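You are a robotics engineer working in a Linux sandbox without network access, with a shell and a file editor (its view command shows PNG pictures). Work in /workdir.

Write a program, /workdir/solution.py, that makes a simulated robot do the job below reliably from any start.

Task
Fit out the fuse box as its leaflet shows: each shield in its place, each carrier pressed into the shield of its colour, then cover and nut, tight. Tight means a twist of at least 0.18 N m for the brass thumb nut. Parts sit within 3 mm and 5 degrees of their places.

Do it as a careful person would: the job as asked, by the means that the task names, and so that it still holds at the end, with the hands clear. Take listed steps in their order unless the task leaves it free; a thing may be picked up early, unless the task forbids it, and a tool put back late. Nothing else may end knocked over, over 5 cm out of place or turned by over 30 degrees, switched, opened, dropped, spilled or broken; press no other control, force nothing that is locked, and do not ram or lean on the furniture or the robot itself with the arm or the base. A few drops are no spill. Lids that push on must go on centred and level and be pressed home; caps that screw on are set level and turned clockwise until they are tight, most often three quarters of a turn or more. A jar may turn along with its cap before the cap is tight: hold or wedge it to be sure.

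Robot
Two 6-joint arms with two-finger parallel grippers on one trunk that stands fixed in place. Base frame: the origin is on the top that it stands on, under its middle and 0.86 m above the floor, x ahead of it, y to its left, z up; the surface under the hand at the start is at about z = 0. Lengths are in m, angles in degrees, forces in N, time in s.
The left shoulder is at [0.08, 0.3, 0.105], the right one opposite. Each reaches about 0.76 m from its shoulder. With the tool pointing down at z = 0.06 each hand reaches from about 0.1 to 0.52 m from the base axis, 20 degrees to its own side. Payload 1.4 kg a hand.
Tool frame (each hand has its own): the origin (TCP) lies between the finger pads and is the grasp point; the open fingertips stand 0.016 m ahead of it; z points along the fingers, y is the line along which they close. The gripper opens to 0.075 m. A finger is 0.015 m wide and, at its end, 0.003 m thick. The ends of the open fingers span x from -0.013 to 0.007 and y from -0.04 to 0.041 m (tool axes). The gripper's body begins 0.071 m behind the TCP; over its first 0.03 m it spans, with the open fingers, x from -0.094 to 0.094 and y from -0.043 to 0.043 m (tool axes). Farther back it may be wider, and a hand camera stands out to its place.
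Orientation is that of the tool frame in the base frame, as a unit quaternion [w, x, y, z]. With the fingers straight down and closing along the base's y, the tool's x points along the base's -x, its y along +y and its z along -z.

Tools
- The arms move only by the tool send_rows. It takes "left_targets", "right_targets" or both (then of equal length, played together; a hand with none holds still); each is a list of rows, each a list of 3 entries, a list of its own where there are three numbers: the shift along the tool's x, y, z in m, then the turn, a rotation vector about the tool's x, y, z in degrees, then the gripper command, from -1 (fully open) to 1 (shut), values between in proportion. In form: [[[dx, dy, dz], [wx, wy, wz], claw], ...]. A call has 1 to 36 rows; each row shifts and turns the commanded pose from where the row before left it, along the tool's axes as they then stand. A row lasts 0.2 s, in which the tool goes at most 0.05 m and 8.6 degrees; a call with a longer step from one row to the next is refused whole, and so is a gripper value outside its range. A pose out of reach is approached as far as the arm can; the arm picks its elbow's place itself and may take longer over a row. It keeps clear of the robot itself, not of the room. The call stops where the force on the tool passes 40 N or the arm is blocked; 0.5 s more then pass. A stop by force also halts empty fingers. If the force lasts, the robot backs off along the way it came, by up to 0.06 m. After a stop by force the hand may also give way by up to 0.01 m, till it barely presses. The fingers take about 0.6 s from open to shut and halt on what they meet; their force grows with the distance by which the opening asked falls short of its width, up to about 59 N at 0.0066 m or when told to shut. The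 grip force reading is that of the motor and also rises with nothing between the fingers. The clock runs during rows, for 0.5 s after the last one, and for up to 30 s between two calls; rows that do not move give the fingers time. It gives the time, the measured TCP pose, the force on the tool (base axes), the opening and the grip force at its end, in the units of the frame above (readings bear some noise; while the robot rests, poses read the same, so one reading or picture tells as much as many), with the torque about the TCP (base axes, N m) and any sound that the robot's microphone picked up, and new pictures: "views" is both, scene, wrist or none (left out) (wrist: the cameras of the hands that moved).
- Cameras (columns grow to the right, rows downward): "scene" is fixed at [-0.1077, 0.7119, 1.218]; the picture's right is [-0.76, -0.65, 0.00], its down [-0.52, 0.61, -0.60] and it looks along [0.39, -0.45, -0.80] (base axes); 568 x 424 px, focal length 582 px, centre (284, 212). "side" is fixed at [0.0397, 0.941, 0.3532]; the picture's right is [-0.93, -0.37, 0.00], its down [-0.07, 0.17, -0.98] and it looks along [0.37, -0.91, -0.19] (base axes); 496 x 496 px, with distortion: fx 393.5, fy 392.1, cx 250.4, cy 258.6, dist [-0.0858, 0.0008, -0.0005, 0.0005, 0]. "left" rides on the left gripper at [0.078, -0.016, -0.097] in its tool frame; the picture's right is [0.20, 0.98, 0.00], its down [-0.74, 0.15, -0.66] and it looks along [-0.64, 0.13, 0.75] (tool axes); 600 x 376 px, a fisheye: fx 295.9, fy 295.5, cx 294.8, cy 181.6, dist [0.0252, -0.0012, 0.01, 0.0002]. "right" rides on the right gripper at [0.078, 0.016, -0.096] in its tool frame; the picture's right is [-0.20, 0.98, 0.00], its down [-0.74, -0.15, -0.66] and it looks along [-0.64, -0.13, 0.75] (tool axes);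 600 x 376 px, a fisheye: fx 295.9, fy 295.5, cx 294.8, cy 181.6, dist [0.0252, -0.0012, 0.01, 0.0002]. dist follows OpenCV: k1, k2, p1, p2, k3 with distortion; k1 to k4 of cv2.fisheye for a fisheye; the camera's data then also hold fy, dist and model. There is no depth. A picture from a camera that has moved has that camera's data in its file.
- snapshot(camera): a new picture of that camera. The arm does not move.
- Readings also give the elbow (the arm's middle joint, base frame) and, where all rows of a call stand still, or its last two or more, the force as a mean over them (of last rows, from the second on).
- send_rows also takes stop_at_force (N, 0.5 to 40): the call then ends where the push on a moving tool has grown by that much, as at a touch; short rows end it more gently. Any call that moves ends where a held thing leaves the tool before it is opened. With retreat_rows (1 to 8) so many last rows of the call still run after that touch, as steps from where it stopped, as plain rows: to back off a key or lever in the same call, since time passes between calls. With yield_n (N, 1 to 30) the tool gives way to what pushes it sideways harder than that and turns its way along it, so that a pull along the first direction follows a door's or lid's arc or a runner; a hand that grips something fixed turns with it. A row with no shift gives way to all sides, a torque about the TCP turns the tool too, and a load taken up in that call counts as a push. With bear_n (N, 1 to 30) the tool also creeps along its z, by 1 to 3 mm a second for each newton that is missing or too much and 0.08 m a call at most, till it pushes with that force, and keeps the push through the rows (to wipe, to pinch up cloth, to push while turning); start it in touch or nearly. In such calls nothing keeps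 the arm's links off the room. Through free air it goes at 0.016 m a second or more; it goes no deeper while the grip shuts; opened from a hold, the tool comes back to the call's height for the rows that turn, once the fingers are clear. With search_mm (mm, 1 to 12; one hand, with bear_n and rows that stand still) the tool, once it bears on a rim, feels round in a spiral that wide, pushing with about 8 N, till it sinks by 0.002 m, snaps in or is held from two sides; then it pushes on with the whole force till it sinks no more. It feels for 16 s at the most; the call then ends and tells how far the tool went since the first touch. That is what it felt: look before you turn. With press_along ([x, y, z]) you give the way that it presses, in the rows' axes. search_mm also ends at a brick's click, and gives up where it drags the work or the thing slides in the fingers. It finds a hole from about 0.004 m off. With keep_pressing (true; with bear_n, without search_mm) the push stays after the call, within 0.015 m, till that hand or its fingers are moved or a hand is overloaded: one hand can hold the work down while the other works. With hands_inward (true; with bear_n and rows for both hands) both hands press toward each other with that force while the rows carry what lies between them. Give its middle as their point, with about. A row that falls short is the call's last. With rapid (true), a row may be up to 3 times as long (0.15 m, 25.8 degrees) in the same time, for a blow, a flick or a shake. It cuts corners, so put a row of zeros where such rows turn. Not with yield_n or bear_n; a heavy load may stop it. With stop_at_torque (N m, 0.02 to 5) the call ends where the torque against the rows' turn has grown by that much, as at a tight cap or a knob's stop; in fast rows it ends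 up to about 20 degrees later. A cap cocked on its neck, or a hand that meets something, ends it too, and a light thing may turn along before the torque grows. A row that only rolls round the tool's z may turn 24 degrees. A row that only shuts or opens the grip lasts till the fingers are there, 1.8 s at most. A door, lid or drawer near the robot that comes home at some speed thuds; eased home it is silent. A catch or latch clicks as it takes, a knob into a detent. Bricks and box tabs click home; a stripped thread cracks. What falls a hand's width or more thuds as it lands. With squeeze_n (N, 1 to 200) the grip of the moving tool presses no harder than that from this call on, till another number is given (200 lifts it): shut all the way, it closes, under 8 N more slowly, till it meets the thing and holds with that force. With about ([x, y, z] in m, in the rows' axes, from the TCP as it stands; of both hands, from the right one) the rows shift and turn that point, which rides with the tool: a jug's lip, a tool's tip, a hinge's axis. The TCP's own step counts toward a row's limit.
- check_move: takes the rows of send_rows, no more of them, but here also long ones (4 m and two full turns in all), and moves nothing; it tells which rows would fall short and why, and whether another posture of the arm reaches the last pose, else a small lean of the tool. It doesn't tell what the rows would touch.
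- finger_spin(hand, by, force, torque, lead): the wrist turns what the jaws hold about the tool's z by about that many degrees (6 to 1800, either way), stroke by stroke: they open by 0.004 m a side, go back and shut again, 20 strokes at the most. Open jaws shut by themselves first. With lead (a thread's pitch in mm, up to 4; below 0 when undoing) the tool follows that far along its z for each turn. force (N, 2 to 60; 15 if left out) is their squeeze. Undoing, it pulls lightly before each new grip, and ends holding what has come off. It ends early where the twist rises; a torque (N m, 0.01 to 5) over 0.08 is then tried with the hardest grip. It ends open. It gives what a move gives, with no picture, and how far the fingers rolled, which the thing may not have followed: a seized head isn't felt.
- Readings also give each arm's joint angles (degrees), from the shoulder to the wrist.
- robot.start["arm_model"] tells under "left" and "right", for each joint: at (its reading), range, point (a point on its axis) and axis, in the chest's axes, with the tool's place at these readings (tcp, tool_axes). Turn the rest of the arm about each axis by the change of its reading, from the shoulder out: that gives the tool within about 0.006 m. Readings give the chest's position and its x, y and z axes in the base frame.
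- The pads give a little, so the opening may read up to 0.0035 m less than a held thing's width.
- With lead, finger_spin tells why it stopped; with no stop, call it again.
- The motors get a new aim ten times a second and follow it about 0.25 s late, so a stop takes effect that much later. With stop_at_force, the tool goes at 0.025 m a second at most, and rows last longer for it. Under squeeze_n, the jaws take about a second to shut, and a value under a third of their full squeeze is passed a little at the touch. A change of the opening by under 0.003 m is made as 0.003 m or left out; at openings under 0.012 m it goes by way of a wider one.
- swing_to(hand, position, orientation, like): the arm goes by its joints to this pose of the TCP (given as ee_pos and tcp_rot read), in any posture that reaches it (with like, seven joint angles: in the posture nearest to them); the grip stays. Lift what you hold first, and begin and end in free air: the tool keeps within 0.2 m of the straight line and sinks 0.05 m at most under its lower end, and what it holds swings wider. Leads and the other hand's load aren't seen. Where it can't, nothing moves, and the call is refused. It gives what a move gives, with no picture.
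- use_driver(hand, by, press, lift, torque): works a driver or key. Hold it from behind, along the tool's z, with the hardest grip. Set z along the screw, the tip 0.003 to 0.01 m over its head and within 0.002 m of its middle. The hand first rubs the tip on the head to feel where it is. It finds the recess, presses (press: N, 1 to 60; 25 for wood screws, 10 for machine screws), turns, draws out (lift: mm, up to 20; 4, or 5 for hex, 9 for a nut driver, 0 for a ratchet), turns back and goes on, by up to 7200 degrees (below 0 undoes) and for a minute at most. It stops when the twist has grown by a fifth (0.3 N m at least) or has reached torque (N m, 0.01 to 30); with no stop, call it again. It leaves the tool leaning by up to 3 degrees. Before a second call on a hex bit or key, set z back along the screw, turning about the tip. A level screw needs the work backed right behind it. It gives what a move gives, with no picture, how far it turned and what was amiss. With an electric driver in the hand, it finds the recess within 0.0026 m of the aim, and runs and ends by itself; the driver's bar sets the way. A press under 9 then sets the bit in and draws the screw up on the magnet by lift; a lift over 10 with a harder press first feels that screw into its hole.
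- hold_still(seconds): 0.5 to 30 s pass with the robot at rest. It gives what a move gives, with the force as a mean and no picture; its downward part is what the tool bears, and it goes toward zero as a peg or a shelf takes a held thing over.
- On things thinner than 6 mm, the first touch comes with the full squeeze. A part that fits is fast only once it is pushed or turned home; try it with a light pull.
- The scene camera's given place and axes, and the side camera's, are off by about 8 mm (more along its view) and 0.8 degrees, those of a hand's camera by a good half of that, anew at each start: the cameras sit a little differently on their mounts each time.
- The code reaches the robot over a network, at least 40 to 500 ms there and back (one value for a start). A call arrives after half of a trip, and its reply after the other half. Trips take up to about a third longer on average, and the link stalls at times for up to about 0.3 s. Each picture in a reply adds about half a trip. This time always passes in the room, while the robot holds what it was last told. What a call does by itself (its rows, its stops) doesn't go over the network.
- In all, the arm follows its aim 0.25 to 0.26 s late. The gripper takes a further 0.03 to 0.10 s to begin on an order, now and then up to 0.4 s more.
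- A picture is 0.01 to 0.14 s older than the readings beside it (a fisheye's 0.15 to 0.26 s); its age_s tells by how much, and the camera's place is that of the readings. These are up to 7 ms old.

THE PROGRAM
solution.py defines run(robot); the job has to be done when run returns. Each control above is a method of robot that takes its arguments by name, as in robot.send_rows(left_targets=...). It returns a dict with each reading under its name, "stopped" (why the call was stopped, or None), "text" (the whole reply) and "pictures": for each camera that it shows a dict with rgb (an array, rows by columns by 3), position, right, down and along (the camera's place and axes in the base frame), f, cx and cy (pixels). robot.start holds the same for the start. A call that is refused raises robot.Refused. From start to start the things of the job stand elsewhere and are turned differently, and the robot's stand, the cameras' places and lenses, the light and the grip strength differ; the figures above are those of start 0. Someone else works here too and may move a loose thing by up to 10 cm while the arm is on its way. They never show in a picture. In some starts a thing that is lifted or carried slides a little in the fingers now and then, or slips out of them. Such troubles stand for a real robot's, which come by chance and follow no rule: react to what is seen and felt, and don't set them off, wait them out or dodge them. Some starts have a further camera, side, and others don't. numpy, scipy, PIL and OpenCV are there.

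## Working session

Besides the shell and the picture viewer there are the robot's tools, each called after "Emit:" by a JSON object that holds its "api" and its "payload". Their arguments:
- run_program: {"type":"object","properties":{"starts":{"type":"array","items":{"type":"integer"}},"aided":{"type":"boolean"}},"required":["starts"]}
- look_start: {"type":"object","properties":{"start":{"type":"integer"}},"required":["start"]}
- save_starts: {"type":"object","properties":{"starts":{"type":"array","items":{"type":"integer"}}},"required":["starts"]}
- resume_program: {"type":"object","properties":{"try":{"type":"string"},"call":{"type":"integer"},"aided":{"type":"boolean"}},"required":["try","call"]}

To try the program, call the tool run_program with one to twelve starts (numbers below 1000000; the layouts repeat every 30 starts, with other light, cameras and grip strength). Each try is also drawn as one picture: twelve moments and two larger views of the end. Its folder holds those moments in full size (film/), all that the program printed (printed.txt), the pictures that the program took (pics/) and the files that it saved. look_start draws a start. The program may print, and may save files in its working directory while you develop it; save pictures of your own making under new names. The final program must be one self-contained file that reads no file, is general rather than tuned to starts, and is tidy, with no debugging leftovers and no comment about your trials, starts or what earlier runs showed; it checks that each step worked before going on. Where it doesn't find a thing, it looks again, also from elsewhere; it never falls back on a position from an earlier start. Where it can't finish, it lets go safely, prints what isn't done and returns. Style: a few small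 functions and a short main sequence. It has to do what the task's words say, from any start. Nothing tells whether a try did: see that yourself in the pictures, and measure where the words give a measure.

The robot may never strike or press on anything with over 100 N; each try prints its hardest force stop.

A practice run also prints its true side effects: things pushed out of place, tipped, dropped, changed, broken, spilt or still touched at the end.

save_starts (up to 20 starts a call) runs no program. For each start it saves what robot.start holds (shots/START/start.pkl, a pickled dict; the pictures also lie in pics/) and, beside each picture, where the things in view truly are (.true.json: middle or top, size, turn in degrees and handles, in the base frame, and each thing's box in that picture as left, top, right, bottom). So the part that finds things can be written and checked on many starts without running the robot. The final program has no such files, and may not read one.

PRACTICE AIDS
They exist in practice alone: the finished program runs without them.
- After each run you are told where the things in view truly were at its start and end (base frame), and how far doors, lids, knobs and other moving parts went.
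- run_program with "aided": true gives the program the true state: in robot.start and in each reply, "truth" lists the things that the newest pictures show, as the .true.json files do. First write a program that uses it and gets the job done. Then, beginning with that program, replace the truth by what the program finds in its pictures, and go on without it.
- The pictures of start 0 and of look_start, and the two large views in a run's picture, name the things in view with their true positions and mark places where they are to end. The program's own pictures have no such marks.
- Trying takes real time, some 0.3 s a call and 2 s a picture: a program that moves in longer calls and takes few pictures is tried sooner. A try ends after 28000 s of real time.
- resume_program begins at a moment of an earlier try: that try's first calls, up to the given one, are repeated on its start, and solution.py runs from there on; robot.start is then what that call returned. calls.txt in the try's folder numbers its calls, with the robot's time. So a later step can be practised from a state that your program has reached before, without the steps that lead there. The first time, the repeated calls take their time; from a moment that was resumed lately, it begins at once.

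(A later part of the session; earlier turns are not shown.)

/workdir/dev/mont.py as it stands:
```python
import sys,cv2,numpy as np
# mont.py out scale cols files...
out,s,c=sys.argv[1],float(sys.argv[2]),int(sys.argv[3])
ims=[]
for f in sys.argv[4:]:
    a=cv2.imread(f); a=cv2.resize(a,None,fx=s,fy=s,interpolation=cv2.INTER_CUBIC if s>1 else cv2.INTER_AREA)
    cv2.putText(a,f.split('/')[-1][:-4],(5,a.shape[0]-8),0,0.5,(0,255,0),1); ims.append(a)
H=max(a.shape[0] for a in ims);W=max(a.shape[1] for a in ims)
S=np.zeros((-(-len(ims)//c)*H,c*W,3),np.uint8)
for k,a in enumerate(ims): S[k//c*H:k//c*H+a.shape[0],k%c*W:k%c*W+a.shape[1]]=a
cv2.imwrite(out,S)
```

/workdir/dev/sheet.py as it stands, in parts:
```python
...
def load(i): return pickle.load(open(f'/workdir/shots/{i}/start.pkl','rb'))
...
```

Emit:
{"api": "run_program", "payload": {"starts": [0,3,11], "aided": true}}

```text
start 0: the program ran to its end; ended at 80 s after 56 calls; force stops 0; side effects: none; picture: runs/004_start0/film.png
truly, at the start (base frame, m): fuse box base middle [0.234, 0.183, 0.044], turned -91.0 degrees; red fuse shield middle [0.28, -0.063, 0.01], turned -90.0 degrees; yellow fuse shield middle [0.208, -0.008, 0.01], turned -90.0 degrees; white fuse shield middle [0.352, -0.063, 0.01], turned -90.0 degrees; blue fuse shield middle [0.352, -0.008, 0.01], turned -90.0 degrees; red fuse shield middle [0.208, -0.063, 0.01], turned -90.0 degrees; white fuse shield middle [0.28, -0.008, 0.01], turned -90.0 degrees; fuse box cover middle [0.416, 0.22, 0.023], turned -96.0 degrees; red fuse carrier middle [0.315, -0.167, 0.029], turned -90.0 degrees; yellow fuse carrier middle [0.395, -0.223, 0.029], turned -90.0 degrees; white fuse carrier middle [0.235, -0.223,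 0.029], turned -90.0 degrees; blue fuse carrier middle [0.235, -0.167, 0.029], turned -90.0 degrees; red fuse carrier middle [0.395, -0.167, 0.029], turned -90.0 degrees; white fuse carrier middle [0.315, -0.223, 0.029], turned -90.0 degrees; brass thumb nut middle [0.178, -0.195, 0.011], turned -90.0 degrees; carrier tray middle [0.29, -0.195, 0.013], turned -90.0 degrees
truly, at the end (base frame, m): fuse box base middle [0.234, 0.183, 0.044], turned -91.0 degrees; red fuse shield middle [0.28, -0.063, 0.01], turned -90.0 degrees; yellow fuse shield middle [0.208, -0.008, 0.01], turned -90.0 degrees; white fuse shield middle [0.352, -0.063, 0.01], turned -90.0 degrees; blue fuse shield middle [0.352, -0.008, 0.01], turned -90.0 degrees; red fuse shield middle [0.208, -0.063, 0.01], turned -90.0 degrees; white fuse shield middle [0.28, -0.008, 0.01], turned -90.0 degrees; fuse box cover middle [0.416, 0.22, 0.023], turned -96.0 degrees; red fuse carrier middle [0.315, -0.167, 0.029], turned -90.0 degrees; yellow fuse carrier middle [0.395, -0.223, 0.029], turned -90.0 degrees; white fuse carrier middle [0.235, -0.223, 0.029], turned -90.0 degrees; blue fuse carrier middle [0.235, -0.167, 0.029], turned -90.0 degrees; red fuse carrier middle [0.395, -0.167, 0.029], turned -90.0 degrees; white fuse carrier middle [0.315, -0.223, 0.029], turned -90.0 degrees; brass thumb nut middle [0.178, -0.195, 0.011], turned -90.0 degrees; shield tray middle [0.28, -0.035, 0.007], turned -90.0 degrees
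truly, parts that move: kitchen scale tare button slides from 0 (shut) to 2 (open) mm: -0 at the start, -0 to -0 on the way, -0 at the end
 0.7 -0.9  0.2] rot [-0.3 -0.  -0.3] F [0.2, 0.9, -0.9] w 0.0461 0.0 
 left t 48.3 cmd [249.  93.  84.] err [ 0.3 -0.7  0.1] rot [-0.2  0.1 -0.3] F [-0.6, 0.5, -0.9] w 0.0461 0.2 
 left t 49.4 cmd [249.  93.  82.] err [-0.3 -0.2  0.8] rot [-0.1  0.2 -0.3] F [0.5, -0.7, -0.6] w 0.0461 0.0 
 left t 50.5 cmd [249.  93.  80.] err [-0.2 -0.3  1.4] rot [-0.2  0.2 -0.3] F [0.6, 1.1, 0.7] w 0.0461 0.0 
 left t 51.8 cmd [249.  93. 120.] err [-0.6  1.4 -3.2] rot [-0.2  0.1 -0.2] F [0.4, 0.3, -1.6] w 0.0461 0.0 
jaw left t 53.2 cmd [249.  93. 120.] err [-0.2  1.9 -2.9] rot [-0.3  0.2 -0.2] F [0.6, -1.1, -0.7] w 0.075 0.0 
jaw left t 54.6 cmd [249.  93. 120.] err [-0.3  1.7 -2.5] rot [-0.4  0.1 -0.1] F [0.0, -1.4, -0.9] w 0.06 0.1 
jaw left t 55.9 cmd [249.  93. 120.] err [-0.6  1.4 -1.5] rot [ 0.2  0.  -0.2] F [-0.8, 2.0, 0.1] w 0.026 0.0 
jaw left t 57.1 cmd [249.  93. 120.] err [-0.5  1.4 -1.5] rot [ 0.   0.  -0.2] F [0.0, -0.3, 0.0] w 0.0121 0.1 
jaw left t 58.5 cmd [249.  93. 120.] err [-0.3  1.4 -1.5] rot [ 0.   0.  -0.2] F [-0.1, -0.4, -0.5] w 0.0 45.4 
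jaw left t 60.1 cmd [249.  93. 120.] err [ 0.   2.  -1.5] rot [ 0.   0.  -0.1] F [-0.9, -0.3, -0.3] w 0.0745 0.0 
 left t 62.6 cmd [234. 283. 140.] err [0.6 1.3 1. ] rot [-0.1 -0.1  0.2] F [1.2, 0.1, 0.9] w 0.0745 0.1 
 right t 64.7 cmd [ 250. -150.  130.] err [-2.   0.2 -1.2] rot [ 0.1  0.1 -0.6] F [-1.3, 0.2, -0.3] w 0.075 0.1 
 right t 67.0 cmd [250. -50. 130.] err [-0.4 -1.  -1.9] rot [-0.3  0.1 -0.6] F [-0.9, -0.2, -1.4] w 0.075 0.1 
 right t 69.0 cmd [249.  93. 120.] err [-0.6 -1.   3.7] rot [0.4 0.2 0.3] F [-1.0, -1.7, -1.1] w 0.075 0.0 
 right t 70.3 cmd [249.  88.  85.] err [-2.2 -1.9  0.4] rot [-0.2  0.4 -0. ] F [1.2, 2.3, 0.8] w 0.075 0.0 
 right t 71.7 cmd [249. 103. 125.] err [ 1.3 -0.3  0.7] rot [-0.3 -0.1 -0.1] F [-1.0, -0.1, 0.1] w 0.075 0.0 
 right t 73.0 cmd [249.  73. 125.] err [1.  0.1 2.6] rot [ 0.5 -0.2  0.2] F [-0.7, -0.9, -1.2] w 0.075 0.1 
jaw right t 74.6 cmd [249.  73. 125.] err [ 1.5 -1.3  2.4] rot [ 0.2 -0.1  0. ] F [1.7, 0.3, 0.7] w 0.06 0.2 
jaw right t 76.0 cmd [249.  73. 125.] err [ 1.5 -1.3  2.4] rot [ 0.2 -0.1 -0.2] F [-0.3, -0.1, 0.7] w 0.0461 0.0 
jaw right t 77.3 cmd [249.  73. 125.] err [ 1.5 -1.3  2.4] rot [ 0.2 -0.1 -0.2] F [0.3, 0.7, 0.7] w 0.026 0.0 
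jaw right t 78.5 cmd [249.  73. 125.] err [ 1.5 -1.3  2.4] rot [ 0.2  0.  -0.1] F [0.6, 0.8, 0.8] w 0.0121 0.0 
jaw right t 79.9 cmd [249.  73. 125.] err [ 1.5 -1.4  2.4] rot [ 0.2  0.  -0.1] F [-0.1, 0.6, 0.6] w 0.0 45.1

start 3: the program ran to its end; ended at 71 s after 56 calls; force stops 0; side effects: none; picture: runs/004_start3/film.png
truly, at the start (base frame, m): fuse box base middle [0.237, 0.237, 0.044], turned -92.0 degrees; red fuse shield middle [0.28, -0.013, 0.01], turned -90.0 degrees; yellow fuse shield middle [0.208, 0.042, 0.01], turned -90.0 degrees; white fuse shield middle [0.352, -0.013, 0.01], turned -90.0 degrees; blue fuse shield middle [0.352, 0.042, 0.01], turned -90.0 degrees; red fuse shield middle [0.208, -0.013, 0.01], turned -90.0 degrees; white fuse shield middle [0.28, 0.042, 0.01], turned -90.0 degrees; fuse box cover middle [0.415, 0.253, 0.023], turned -85.0 degrees; red fuse carrier middle [0.315, -0.128, 0.029], turned -89.0 degrees; yellow fuse carrier middle [0.396, -0.181, 0.029], turned -89.0 degrees; white fuse carrier middle [0.236, -0.184, 0.029], turned -89.0 degrees; blue fuse carrier middle [0.235, -0.129, 0.029], turned -89.0 degrees; red fuse carrier middle [0.395, -0.126, 0.029], turned -89.0 degrees; white fuse carrier middle [0.316, -0.183, 0.029], turned -89.0 degrees; brass thumb nut middle [0.178, -0.158, 0.011], turned -89.0 degrees; carrier tray middle [0.29, -0.156, 0.013], turned -89.0 degrees
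truly, at the end (base frame, m): fuse box base middle [0.237, 0.237, 0.044], turned -92.0 degrees; red fuse shield middle [0.28, -0.013, 0.01], turned -90.0 degrees; yellow fuse shield middle [0.208, 0.042, 0.01], turned -90.0 degrees; white fuse shield middle [0.352, -0.013, 0.01], turned -90.0 degrees; blue fuse shield middle [0.352, 0.042, 0.01], turned -90.0 degrees; red fuse shield middle [0.208, -0.013, 0.01], turned -90.0 degrees; white fuse shield middle [0.28, 0.042, 0.01], turned -90.0 degrees; fuse box cover middle [0.415, 0.253, 0.023], turned -85.0 degrees; red fuse carrier middle [0.315, -0.128, 0.029], turned -89.0 degrees; yellow fuse carrier middle [0.396, -0.181, 0.029], turned -89.0 degrees; white fuse carrier middle [0.236, -0.184, 0.029], turned -89.0 degrees; blue fuse carrier middle [0.235, -0.129, 0.029], turned -89.0 degrees; red fuse carrier middle [0.395, -0.126, 0.029], turned -89.0 degrees; white fuse carrier middle [0.316, -0.183, 0.029], turned -89.0 degrees; brass thumb nut middle [0.178, -0.158, 0.011], turned -89.0 degrees; shield tray middle [0.28, 0.015, 0.007], turned -90.0 degrees
truly, parts that move: kitchen scale tare button slides from 0 (shut) to 2 (open) mm: -0 at the start, -0 to -0 on the way, -0 at the end
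. ] rot [-0.5  0.2 -0.5] F [0.4, 0.8, 0.4] w 0.046 0.0 
 left t 42.5 cmd [252. 147.  84.] err [-0.4 -0.3 -1.3] rot [-0.4  0.2 -0.3] F [-0.1, 0.8, -0.3] w 0.046 0.0 
 left t 43.4 cmd [252. 147.  82.] err [-0.3 -0.3  0.5] rot [-0.4  0.2 -0.3] F [-0.6, 0.7, 0.7] w 0.046 0.1 
 left t 44.4 cmd [252. 147.  80.] err [-1.6  0.2  0. ] rot [-0.3  0.3 -0.4] F [-0.5, 0.2, 0.0] w 0.046 0.0 
 left t 45.6 cmd [252. 147. 120.] err [-0.7  0.3 -1.6] rot [-0.3  0.3 -0.3] F [0.0, -0.1, -1.0] w 0.046 0.1 
jaw left t 46.8 cmd [252. 147. 120.] err [ 0.2  0.9 -1.6] rot [-0.1 -0.1 -0.2] F [-0.6, 0.7, -0.4] w 0.075 0.0 
jaw left t 48.0 cmd [252. 147. 120.] err [ 0.4  1.2 -1.4] rot [-0.2 -0.  -0.2] F [0.7, -0.7, -0.4] w 0.06 0.1 
jaw left t 49.2 cmd [252. 147. 120.] err [ 0.6  0.8 -1.1] rot [-0.2 -0.2 -0.2] F [-0.6, 0.4, -0.4] w 0.026 0.1 
jaw left t 50.4 cmd [252. 147. 120.] err [-0.2  0.7 -0.6] rot [ 0.   0.  -0.4] F [-0.7, 0.6, -0.8] w 0.012 0.2 
jaw left t 51.5 cmd [252. 147. 120.] err [ 0.1  1.  -0.8] rot [ 0.   0.  -0.2] F [-1.1, 0.7, -0.7] w 0.0 43.2 
jaw left t 53.1 cmd [252. 147. 120.] err [ 0.   1.4 -1. ] rot [ 0.   0.  -0.2] F [-0.1, 0.0, -0.2] w 0.0749 0.0 
 left t 55.3 cmd [237. 337. 140.] err [0.9 2.1 1.8] rot [ 0.4 -0.1  0.2] F [-0.1, 0.4, -0.7] w 0.0749 0.1 
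 right t 57.3 cmd [ 250. -150.  130.] err [51.3 49.5 -7.6] rot [-0.2  0.3 -0.2] F [-1.1, -0.7, 0.2] w 0.075 0.1 
 right t 59.5 cmd [250. -50. 130.] err [55.1 48.3 -9.8] rot [-0.8  0.4 -0.4] F [-1.1, -1.8, -1.6] w 0.075 0.1 
 right t 61.3 cmd [252. 147. 120.] err [55.8  2.5 -8.1] rot [-0.5  0.1  0.1] F [-0.5, -1.3, 1.3] w 0.075 0.0 
 right t 62.5 cmd [252. 142.  85.] err [ 54.    0.3 -11.3] rot [-1.   0.5 -0.2] F [2.2, 4.5, 0.9] w 0.075 0.0 
 right t 63.6 cmd [252. 157. 125.] err [ 54.4  -0.3 -10.7] rot [-1.3  0.1 -0.1] F [-0.4, -0.4, -1.1] w 0.075 0.0 
 right t 64.8 cmd [252. 127. 125.] err [55.   2.2 -7.3] rot [-0.5 -0.1 -0.1] F [-1.7, -2.9, -1.3] w 0.075 0.0 
jaw right t 66.0 cmd [252. 127. 125.] err [ 54.7   0.3 -10.7] rot [-1.3  0.3 -0.2] F [1.4, 3.1, 1.5] w 0.06 0.1 
jaw right t 67.2 cmd [252. 127. 125.] err [ 54.9   0.  -10.5] rot [-1.1  0.5 -0.1] F [1.6, 3.1, 0.6] w 0.046 0.0 
jaw right t 68.4 cmd [252. 127. 125.] err [55.   1.7 -7.7] rot [-0.6  0.1 -0.1] F [-1.7, -2.7, -0.3] w 0.026 0.0 
jaw right t 69.6 cmd [252. 127. 125.] err [54.7  0.5 -9.7] rot [-0.9  0.3 -0.2] F [1.7, 3.7, 1.3] w 0.012 0.1 
jaw right t 70.6 cmd [252. 127. 125.] err [55.   1.1 -8.7] rot [-0.9  0.3 -0.1] F [0.8, 1.3, 0.4] w 0.0 42.8

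start 11: the program ran to its end; ended at 70 s after 55 calls; force stops 0; side effects: none; picture: runs/004_start11/film.png
truly, at the start (base frame, m): fuse box base middle [0.324, 0.136, 0.044], turned -93.0 degrees; red fuse shield middle [0.33, -0.113, 0.01], turned -90.0 degrees; yellow fuse shield middle [0.258, -0.058, 0.01], turned -90.0 degrees; white fuse shield middle [0.402, -0.113, 0.01], turned -90.0 degrees; blue fuse shield middle [0.402, -0.058, 0.01], turned -90.0 degrees; red fuse shield middle [0.258, -0.113, 0.01], turned -90.0 degrees; white fuse shield middle [0.33, -0.058, 0.01], turned -90.0 degrees; fuse box cover middle [0.467, 0.146, 0.023], turned -87.0 degrees; red fuse carrier middle [0.354, -0.22, 0.029], turned -88.0 degrees; yellow fuse carrier middle [0.436, -0.272, 0.029], turned -88.0 degrees; white fuse carrier middle [0.276, -0.277, 0.029], turned -88.0 degrees; blue fuse carrier middle [0.274, -0.222, 0.029], turned -88.0 degrees; red fuse carrier middle [0.434, -0.217, 0.029], turned -88.0 degrees; white fuse carrier middle [0.356, -0.275, 0.029], turned -88.0 degrees; brass thumb nut middle [0.218, -0.251, 0.011], turned -88.0 degrees; carrier tray middle [0.33, -0.248, 0.013], turned -88.0 degrees
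truly, at the end (base frame, m): fuse box base middle [0.324, 0.136, 0.044], turned -93.0 degrees; red fuse shield middle [0.33, -0.113, 0.01], turned -90.0 degrees; yellow fuse shield middle [0.258, -0.058, 0.01], turned -90.0 degrees; white fuse shield middle [0.402, -0.113, 0.01], turned -90.0 degrees; blue fuse shield middle [0.402, -0.058, 0.01], turned -90.0 degrees; red fuse shield middle [0.258, -0.113, 0.01], turned -90.0 degrees; white fuse shield middle [0.33, -0.058, 0.01], turned -90.0 degrees; fuse box cover middle [0.467, 0.146, 0.023], turned -87.0 degrees; red fuse carrier middle [0.354, -0.22, 0.029], turned -88.0 degrees; yellow fuse carrier middle [0.436, -0.272, 0.029], turned -88.0 degrees; white fuse carrier middle [0.276, -0.277, 0.029], turned -88.0 degrees; blue fuse carrier middle [0.274, -0.222, 0.029], turned -88.0 degrees; red fuse carrier middle [0.434, -0.217, 0.029], turned -88.0 degrees; white fuse carrier middle [0.356, -0.275, 0.029], turned -88.0 degrees; brass thumb nut middle [0.218, -0.251, 0.011], turned -88.0 degrees; shield tray middle [0.33, -0.085, 0.007], turned -90.0 degrees
  83.] err [-1.2 -0.5 -0.1] rot [-0.3  0.2 -0.3] F [-1.8, 2.2, 0.1] w 0.046 0.0 
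 left t 41.5 cmd [339.  46.  84.] err [-1.  -0.7 -0.9] rot [-0.4  0.1 -0.4] F [-0.7, 1.3, -0.6] w 0.046 0.0 
 left t 42.5 cmd [339.  46.  82.] err [-1.3 -1.1  0.4] rot [-0.3  0.2 -0.4] F [-1.3, 1.2, 0.9] w 0.046 0.2 
 left t 43.5 cmd [339.  46.  80.] err [-1.6  0.1  0.7] rot [-0.2  0.3 -0.3] F [0.8, -0.1, 0.2] w 0.046 0.1 
 left t 44.8 cmd [339.  46. 120.] err [-0.6 -1.1  1.2] rot [-0.3 -0.  -0.4] F [-1.9, 1.4, -0.7] w 0.046 0.0 
jaw left t 46.0 cmd [339.  46. 120.] err [-0.6 -1.   0.7] rot [-0.3  0.2 -0.2] F [-0.6, 1.4, -1.1] w 0.075 0.1 
jaw left t 47.2 cmd [339.  46. 120.] err [-1.1 -0.2  0. ] rot [-0.2  0.3 -0.2] F [1.5, -0.8, 0.5] w 0.0601 0.0 
jaw left t 48.4 cmd [339.  46. 120.] err [-1.6 -0.1 -0.5] rot [-0.   0.2 -0.2] F [0.9, -2.1, 0.2] w 0.026 0.1 
jaw left t 49.6 cmd [339.  46. 120.] err [-0.4 -0.6  1. ] rot [-0.2 -0.  -0.2] F [-1.9, 1.3, -1.1] w 0.012 0.1 
jaw left t 50.8 cmd [339.  46. 120.] err [-1.1  0.6 -0.7] rot [-0.   0.2 -0.2] F [1.5, -0.6, 0.4] w 0.0 42.4 
jaw left t 52.3 cmd [339.  46. 120.] err [-1.3  0.5 -0.7] rot [ 0.1  0.2 -0.2] F [1.0, -1.8, 0.5] w 0.075 0.0 
 left t 54.4 cmd [324. 236. 140.] err [-0.2 -0.4 -1. ] rot [ 0.2  0.  -0.1] F [0.2, 0.8, 0.1] w 0.075 0.1 
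 right t 56.4 cmd [ 250. -150.  130.] err [-1.  -0.7 -0.4] rot [-0.3  0.4 -0.1] F [-0.8, 0.4, -0.4] w 0.075 0.1 
 right t 58.7 cmd [250. -50. 130.] err [-0.6 -0.9  0.6] rot [-0.3  0.2 -0.5] F [-1.7, -1.7, -0.9] w 0.075 0.0 
 right t 60.5 cmd [339.  46. 120.] err [-0.1  0.6  0.2] rot [-0.2 -0.2  0. ] F [-1.7, -1.9, -0.5] w 0.075 0.0 
 right t 61.7 cmd [339.  41.  85.] err [-0.1 -0.  -0.6] rot [-0.4  0.2 -0.4] F [1.4, 1.9, 0.8] w 0.075 0.0 
 right t 62.9 cmd [339.  56. 125.] err [ 0.1 -0.3 -0.7] rot [-0.4 -0.1  0.1] F [1.9, 1.6, 0.1] w 0.075 0.1 
 right t 64.3 cmd [339.  26. 125.] err [-0.1  0.8  0.5] rot [ 0.4 -0.1  0.3] F [-1.3, -0.9, -0.5] w 0.075 0.0 
jaw right t 65.5 cmd [339.  26. 125.] err [ 0.1 -0.3  0.2] rot [-0. -0.  0.] F [0.2, 1.2, 0.9] w 0.0601 0.1 
jaw right t 66.7 cmd [339.  26. 125.] err [-0.3 -0.   0.2] rot [0.  0.  0.1] F [0.1, -0.2, -0.6] w 0.046 0.0 
jaw right t 67.9 cmd [339.  26. 125.] err [-0.2 -0.1  0.2] rot [0.  0.  0.1] F [0.1, -0.1, 0.2] w 0.026 0.1 
jaw right t 69.1 cmd [339.  26. 125.] err [-0.1 -0.2  0.2] rot [0.  0.  0.1] F [-0.5, -0.6, -0.3] w 0.012 0.0 
jaw right t 70.4 cmd [339.  26. 125.] err [ 0.  -0.3  0.2] rot [0.  0.  0.1] F [0.1, -0.9, -0.6] w 0.0 42.0
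```

```bash
cd /workdir; ls runs; cat runs/*_start11/printed.txt
```

```text
003_start0
004_start0
004_start11
004_start3
 right t 1.6 cmd [ 300. -300.  140.] err [-0.7 -0.3 -0.1] rot [0.2 0.2 0. ] F [2.1, 1.5, 0.0] w 0.075 0.0 
 left t 2.6 cmd [399.9 297.3 140. ] err [-0.1 -0.2  0.3] rot [-0.2 -0.1  0.1] F [-1.7, -0.3, -1.3] w 0.075 0.1 
UNREACHABLE [0.304 0.136 0.17 ] 6 7
 left t 4.4 cmd [324. 196. 125.] err [-1.4 -1.   0.4] rot [-0.3  0.3 -0.3] F [1.3, -0.8, 0.7] w 0.075 0.1 
 left t 6.0 cmd [324.  76. 125.] err [-0.4 -0.8  0.5] rot [-0.6 -0.1 -0.3] F [-2.6, 1.7, -1.0] w 0.075 0.1 
 left t 7.4 cmd [294. 136. 125.] err [ 0.2 -0.2 -0.9] rot [ 0.3 -0.1 -0. ] F [1.0, -0.5, -0.3] w 0.075 0.0 
 left t 9.4 cmd [324. 136. 150.] err [-0.9 -0.4 -0.3] rot [-0.1  0.4  0.1] F [2.2, -0.4, 0.9] w 0.075 0.0 
 left t 11.5 cmd [334. 116. 140.] err [-1.2  0.  -0.9] rot [-0.1  0.4  0.2] F [0.9, -0.7, 0.5] w 0.075 0.1 
 left t 12.9 cmd [334.  46. 130.] err [-0.1 -0.7  0. ] rot [-0.5 -0.  -0.4] F [-1.7, 1.6, -1.6] w 0.075 0.1 
 left t 14.3 cmd [334.  46. 130.] err [-1.4  0.4 -1. ] rot [0.4 0.3 0. ] F [1.6, -1.4, 0.8] w 0.075 0.1 
 left t 15.9 cmd [334. 166. 130.] err [-1.  -0.3  0. ] rot [-0.1  0.2 -0. ] F [2.5, -0.1, -0.3] w 0.075 0.0 
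 left t 17.1 cmd [334. 226. 130.] err [-1.  -0.1 -0.6] rot [-0.   0.3 -0.2] F [1.5, -1.1, 1.1] w 0.075 0.0 
jaw left t 18.4 cmd [334. 226. 130.] err [-0.9  0.7 -0.7] rot [0.1 0.4 0.1] F [-0.1, 0.8, -1.1] w 0.046 0.0 
 left t 19.6 cmd [339. 226.  80.] err [-0.5 -0.5  1. ] rot [-0.   0.3  0.2] F [-0.5, -0.9, 0.9] w 0.046 0.0 
 left t 20.6 cmd [339. 196.  80.] err [ 0.1 -0.3  0. ] rot [-0.1  0.2 -0.3] F [-2.2, 1.6, -0.6] w 0.046 0.0 
 left t 21.8 cmd [339. 196. 120.] err [ 0.4 -0.1 -1.2] rot [-0.1  0.4 -0.3] F [-0.2, -0.2, -1.6] w 0.046 0.1 
 left t 23.4 cmd [339.  76. 120.] err [-0.5 -0.9  0.3] rot [-0.4  0.2 -0.3] F [-1.9, 2.0, -0.3] w 0.046 0.3 
 left t 24.6 cmd [339.  76.  80.] err [-1.1  0.1  1.2] rot [-0.2  0.5 -0.2] F [-0.5, 0.0, 0.9] w 0.046 0.1 
 left t 25.6 cmd [339.  46.  80.] err [ 0.6 -0.9  0.7] rot [-0.4  0.2 -0.3] F [-2.1, 1.9, -0.5] w 0.046 0.0 
 left t 26.7 cmd [340.  46.  80.] err [-0.3 -1.   0.8] rot [-0.4  0.2 -0.3] F [-2.0, 1.4, -0.8] w 0.046 0.0 
 left t 27.6 cmd [341.  46.  80.] err [-0.2 -0.8  0.3] rot [-0.3  0.3 -0.2] F [-0.9, 1.5, -0.9] w 0.046 0.1 
 left t 28.6 cmd [342.  46.  80.] err [-0.5 -1.3  0.7] rot [-0.4  0.2 -0.2] F [-1.1, 1.2, -0.6] w 0.046 0.0 
 left t 29.6 cmd [343.  46.  80.] err [-0.7 -1.6  0.3] rot [-0.4  0.2 -0.2] F [-0.8, 2.3, -0.6] w 0.046 0.1 
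 left t 30.6 cmd [341.  46.  80.] err [-0.1 -1.8 -0.2] rot [-0.2  0.4 -0.3] F [0.9, -1.5, 0.0] w 0.046 0.1 
 left t 31.6 cmd [339.  46.  80.] err [-0.8 -0.4 -0.8] rot [-0.   0.6 -0.3] F [1.6, 0.1, -0.1] w 0.046 0.0 
 left t 32.6 cmd [339.  47.  80.] err [-1.4 -0.  -0.8] rot [ 0.1  0.7 -0.2] F [1.8, -1.8, -0.3] w 0.046 0.0 
 left t 33.6 cmd [339.  48.  80.] err [-1.7 -0.1 -0.5] rot [-0.   0.5 -0.2] F [1.7, -1.3, 0.3] w 0.046 0.1 
 left t 34.6 cmd [339.  49.  80.] err [-1.8 -1.  -0.5] rot [-0.   0.5 -0.2] F [1.6, -2.3, 0.1] w 0.046 0.1 
 left t 35.5 cmd [339.  50.  80.] err [-1.8 -0.5 -0.1] rot [-0.   0.5 -0.2] F [0.5, -2.8, 1.0] w 0.046 0.0 
 left t 36.6 cmd [339.  48.  80.] err [-1.9  0.2  0. ] rot [-0.1  0.4 -0.2] F [-1.3, 1.3, -0.3] w 0.046 0.1 
 left t 37.5 cmd [339.  46.  80.] err [-1.  -0.1  0.7] rot [-0.3  0.2 -0.3] F [-1.0, 1.2, -1.2] w 0.046 0.0 
 left t 38.6 cmd [339.  46.  81.] err [-1.1 -0.3  0.2] rot [-0.3  0.2 -0.3] F [-0.6, 1.2, -1.5] w 0.046 0.1 
 left t 39.6 cmd [339.  46.  82.] err [-1.1 -0.4 -0.8] rot [-0.3  0.2 -0.3] F [-0.8, 1.6, -0.9] w 0.046 0.1 
 left t 40.5 cmd [339.  46.  83.] err [-1.2 -0.5 -0.1] rot [-0.3  0.2 -0.3] F [-1.8, 2.2, 0.1] w 0.046 0.0 
 left t 41.5 cmd [339.  46.  84.] err [-1.  -0.7 -0.9] rot [-0.4  0.1 -0.4] F [-0.7, 1.3, -0.6] w 0.046 0.0 
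 left t 42.5 cmd [339.  46.  82.] err [-1.3 -1.1  0.4] rot [-0.3  0.2 -0.4] F [-1.3, 1.2, 0.9] w 0.046 0.2 
 left t 43.5 cmd [339.  46.  80.] err [-1.6  0.1  0.7] rot [-0.2  0.3 -0.3] F [0.8, -0.1, 0.2] w 0.046 0.1 
 left t 44.8 cmd [339.  46. 120.] err [-0.6 -1.1  1.2] rot [-0.3 -0.  -0.4] F [-1.9, 1.4, -0.7] w 0.046 0.0 
jaw left t 46.0 cmd [339.  46. 120.] err [-0.6 -1.   0.7] rot [-0.3  0.2 -0.2] F [-0.6, 1.4, -1.1] w 0.075 0.1 
jaw left t 47.2 cmd [339.  46. 120.] err [-1.1 -0.2  0. ] rot [-0.2  0.3 -0.2] F [1.5, -0.8, 0.5] w 0.0601 0.0 
jaw left t 48.4 cmd [339.  46. 120.] err [-1.6 -0.1 -0.5] rot [-0.   0.2 -0.2] F [0.9, -2.1, 0.2] w 0.026 0.1 
jaw left t 49.6 cmd [339.  46. 120.] err [-0.4 -0.6  1. ] rot [-0.2 -0.  -0.2] F [-1.9, 1.3, -1.1] w 0.012 0.1 
jaw left t 50.8 cmd [339.  46. 120.] err [-1.1  0.6 -0.7] rot [-0.   0.2 -0.2] F [1.5, -0.6, 0.4] w 0.0 42.4 
jaw left t 52.3 cmd [339.  46. 120.] err [-1.3  0.5 -0.7] rot [ 0.1  0.2 -0.2] F [1.0, -1.8, 0.5] w 0.075 0.0 
 left t 54.4 cmd [324. 236. 140.] err [-0.2 -0.4 -1. ] rot [ 0.2  0.  -0.1] F [0.2, 0.8, 0.1] w 0.075 0.1 
 right t 56.4 cmd [ 250. -150.  130.] err [-1.  -0.7 -0.4] rot [-0.3  0.4 -0.1] F [-0.8, 0.4, -0.4] w 0.075 0.1 
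 right t 58.7 cmd [250. -50. 130.] err [-0.6 -0.9  0.6] rot [-0.3  0.2 -0.5] F [-1.7, -1.7, -0.9] w 0.075 0.0 
 right t 60.5 cmd [339.  46. 120.] err [-0.1  0.6  0.2] rot [-0.2 -0.2  0. ] F [-1.7, -1.9, -0.5] w 0.075 0.0 
 right t 61.7 cmd [339.  41.  85.] err [-0.1 -0.  -0.6] rot [-0.4  0.2 -0.4] F [1.4, 1.9, 0.8] w 0.075 0.0 
 right t 62.9 cmd [339.  56. 125.] err [ 0.1 -0.3 -0.7] rot [-0.4 -0.1  0.1] F [1.9, 1.6, 0.1] w 0.075 0.1 
 right t 64.3 cmd [339.  26. 125.] err [-0.1  0.8  0.5] rot [ 0.4 -0.1  0.3] F [-1.3, -0.9, -0.5] w 0.075 0.0 
jaw right t 65.5 cmd [339.  26. 125.] err [ 0.1 -0.3  0.2] rot [-0. -0.  0.] F [0.2, 1.2, 0.9] w 0.0601 0.1 
jaw right t 66.7 cmd [339.  26. 125.] err [-0.3 -0.   0.2] rot [0.  0.  0.1] F [0.1, -0.2, -0.6] w 0.046 0.0 
jaw right t 67.9 cmd [339.  26. 125.] err [-0.2 -0.1  0.2] rot [0.  0.  0.1] F [0.1, -0.1, 0.2] w 0.026 0.1 
jaw right t 69.1 cmd [339.  26. 125.] err [-0.1 -0.2  0.2] rot [0.  0.  0.1] F [-0.5, -0.6, -0.3] w 0.012 0.0 
jaw right t 70.4 cmd [339.  26. 125.] err [ 0.  -0.3  0.2] rot [0.  0.  0.1] F [0.1, -0.9, -0.6] w 0.0 42.0 
```

```bash
cd /workdir
python3 - <<'E'
import pickle
L=pickle.load(open('runs/004_start3/log.pkl','rb'))
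for i,r in enumerate(L):
    for l in r['text'].split('\n'):
        if not any(l.startswith(k) for k in('time','left_','right_','chest','left joints','right joints')): print(i,l[:300])
E
cd runs/004_start0/pics; ls *left.png | tr '\n' ' ';  ls *right.png | tr '\n' ' '; python3 /workdir/dev/mont.py /workdir/dev/t.png 1.5 2 003_left.png 008_left.png 014_left.png 018_left.png 019_left.png 049_right.png
```

```text
2 the right forearm leant on something, up to 11 N
2 stops so far: 1
2 stopped in row 4 (right hand): the arm was blocked (forearm on something outside); the commanded pose is now the measured one
3 stops so far: 1
4 stops so far: 1
5 stops so far: 1
6 stops so far: 1
7 stops so far: 1
8 stops so far: 1
9 stops so far: 1
10 stops so far: 1
11 stops so far: 1
12 stops so far: 1
13 stops so far: 1
14 stops so far: 1
15 stops so far: 1
16 stops so far: 1
17 stops so far: 1
18 stops so far: 1
19 stops so far: 1
20 stops so far: 1
21 stops so far: 1
22 stops so far: 1
23 stops so far: 1
24 stops so far: 1
25 stops so far: 1
26 stops so far: 1
27 stops so far: 1
28 stops so far: 1
29 stops so far: 1
30 stops so far: 1
31 stops so far: 1
32 stops so far: 1
33 stops so far: 1
34 stops so far: 1
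35 stops so far: 1
36 stops so far: 1
37 stops so far: 1
38 stops so far: 1
39 stops so far: 1
40 stops so far: 1
41 stops so far: 1
42 stops so far: 1
43 stops so far: 1
44 stops so far: 1
45 stops so far: 1
46 stops so far: 1
47 stops so far: 1
48 stops so far: 1
49 right hand out of reach, approached as far as the arm can: row 6 (row 6: the arm can't take that pose from this posture; short by 0.019 m and 0.0 degrees)
49 stops so far: 1
50 stops so far: 1
51 stops so far: 1
52 stops so far: 1
53 stops so far: 1
54 stops so far: 1
55 stops so far: 1
56 stops so far: 1
57 stops so far: 1
000_left.png 003_left.png 005_left.png 006_left.png 007_left.png 008_left.png 010_left.png 011_left.png 012_left.png 014_left.png 015_left.png 017_left.png 019_left.png 020_left.png 021_left.png 022_left.png 024_left.png 028_left.png 031_left.png 036_left.png 038_left.png 043_left.png 045_left.png 046_left.png 048_left.png 049_left.png 050_left.png 051_left.png 053_left.png 000_right.png 057_right.png 058_right.png 059_right.png 061_right.png 062_right.png 063_right.png 064_right.png 066_right.png 067_right.png 068_right.png 069_right.png [ WARN:0@0.034] global loadsave.cpp:275 findDecoder imread_('018_left.png'): can't open/read file: check file path/integrity
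Traceback (most recent call last):
  File "/workdir/dev/mont.py", line 6, in <module>
    a=cv2.imread(f); a=cv2.resize(a,None,fx=s,fy=s,interpolation=cv2.INTER_CUBIC if s>1 else cv2.INTER_AREA)
                       ~~~~~~~~~~^^^^^^^^^^^^^^^^^^^^^^^^^^^^^^^^^^^^^^^^^^^^^^^^^^^^^^^^^^^^^^^^^^^^^^^^^^^
cv2.error: OpenCV(4.12.0) /io/opencv/modules/imgproc/src/resize.cpp:4208: error: (-215:Assertion failed) !ssize.empty() in function 'resize'
```

View /workdir/dev/t.png

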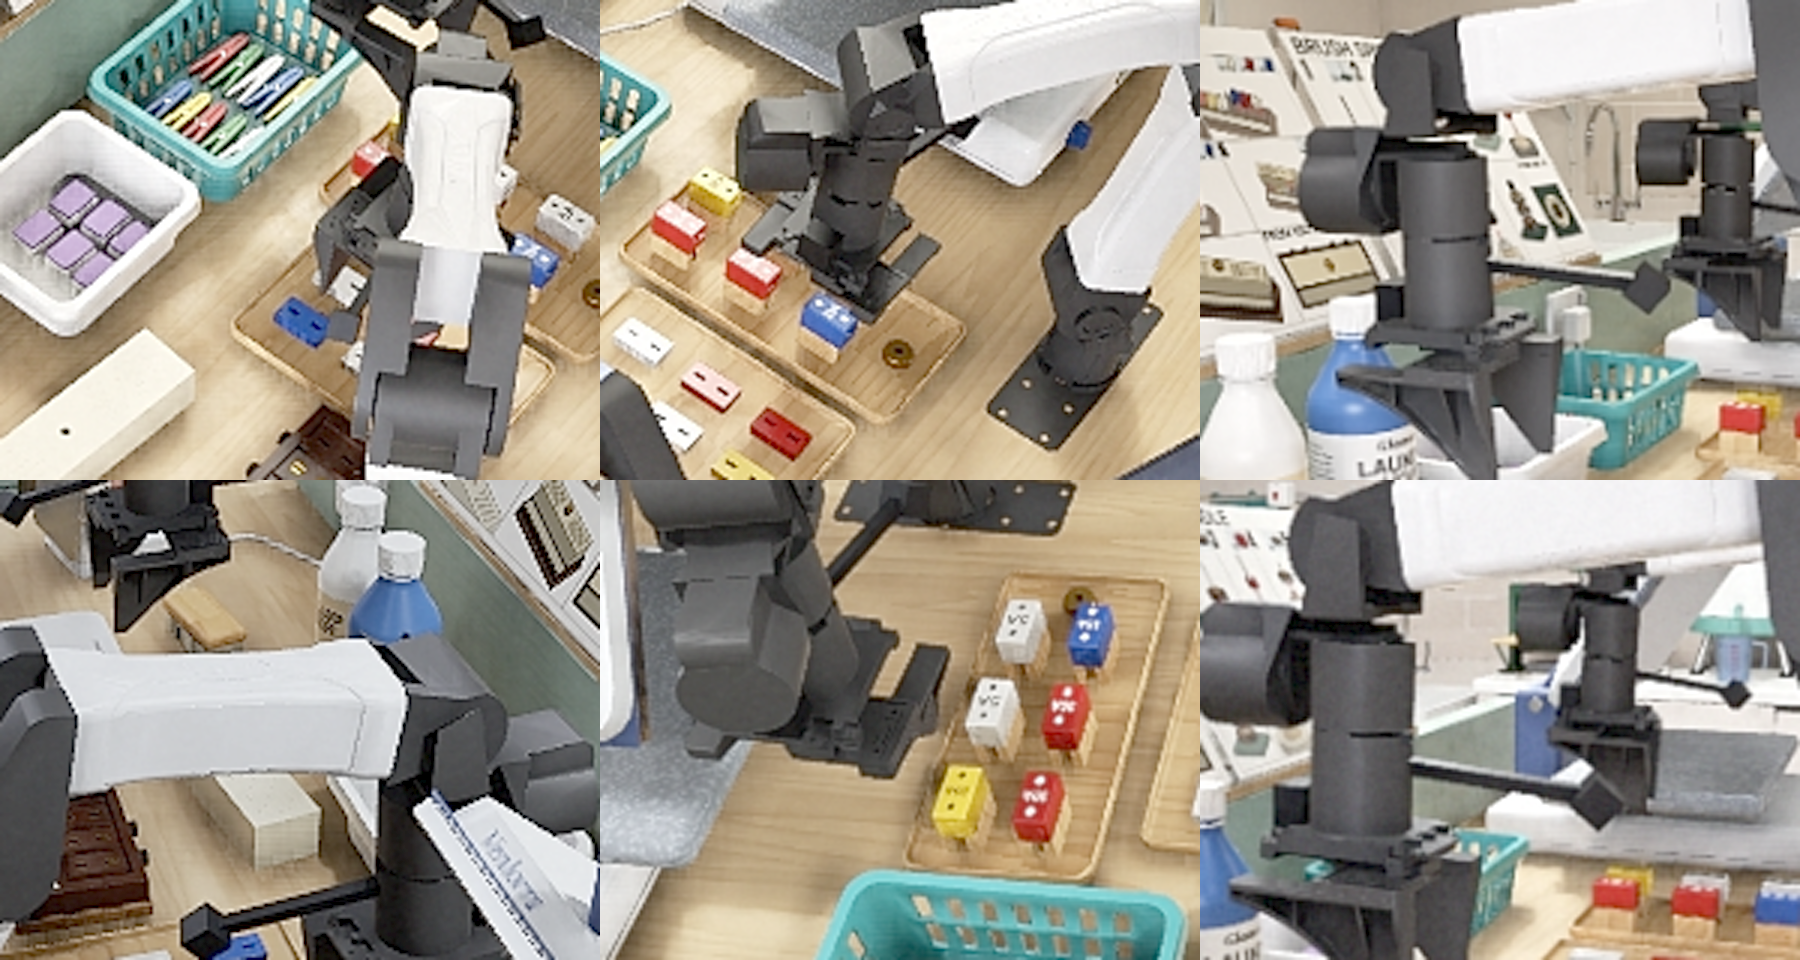

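```bash
cd /workdir
cd runs/004_start0/pics; python3 /workdir/dev/mont.py /workdir/dev/t.png 1.5 2 005_left.png 012_left.png 017_left.png 019_left.png 024_left.png 061_right.png; cd /workdir; python3 dev/mont.py dev/t2.png 1.5 2 shots/29/pics/000_scene.png shots/3/pics/000_side.png shots/6/pics/000_scene.png shots/11/pics/000_scene.png
```

```text
(no output)
```

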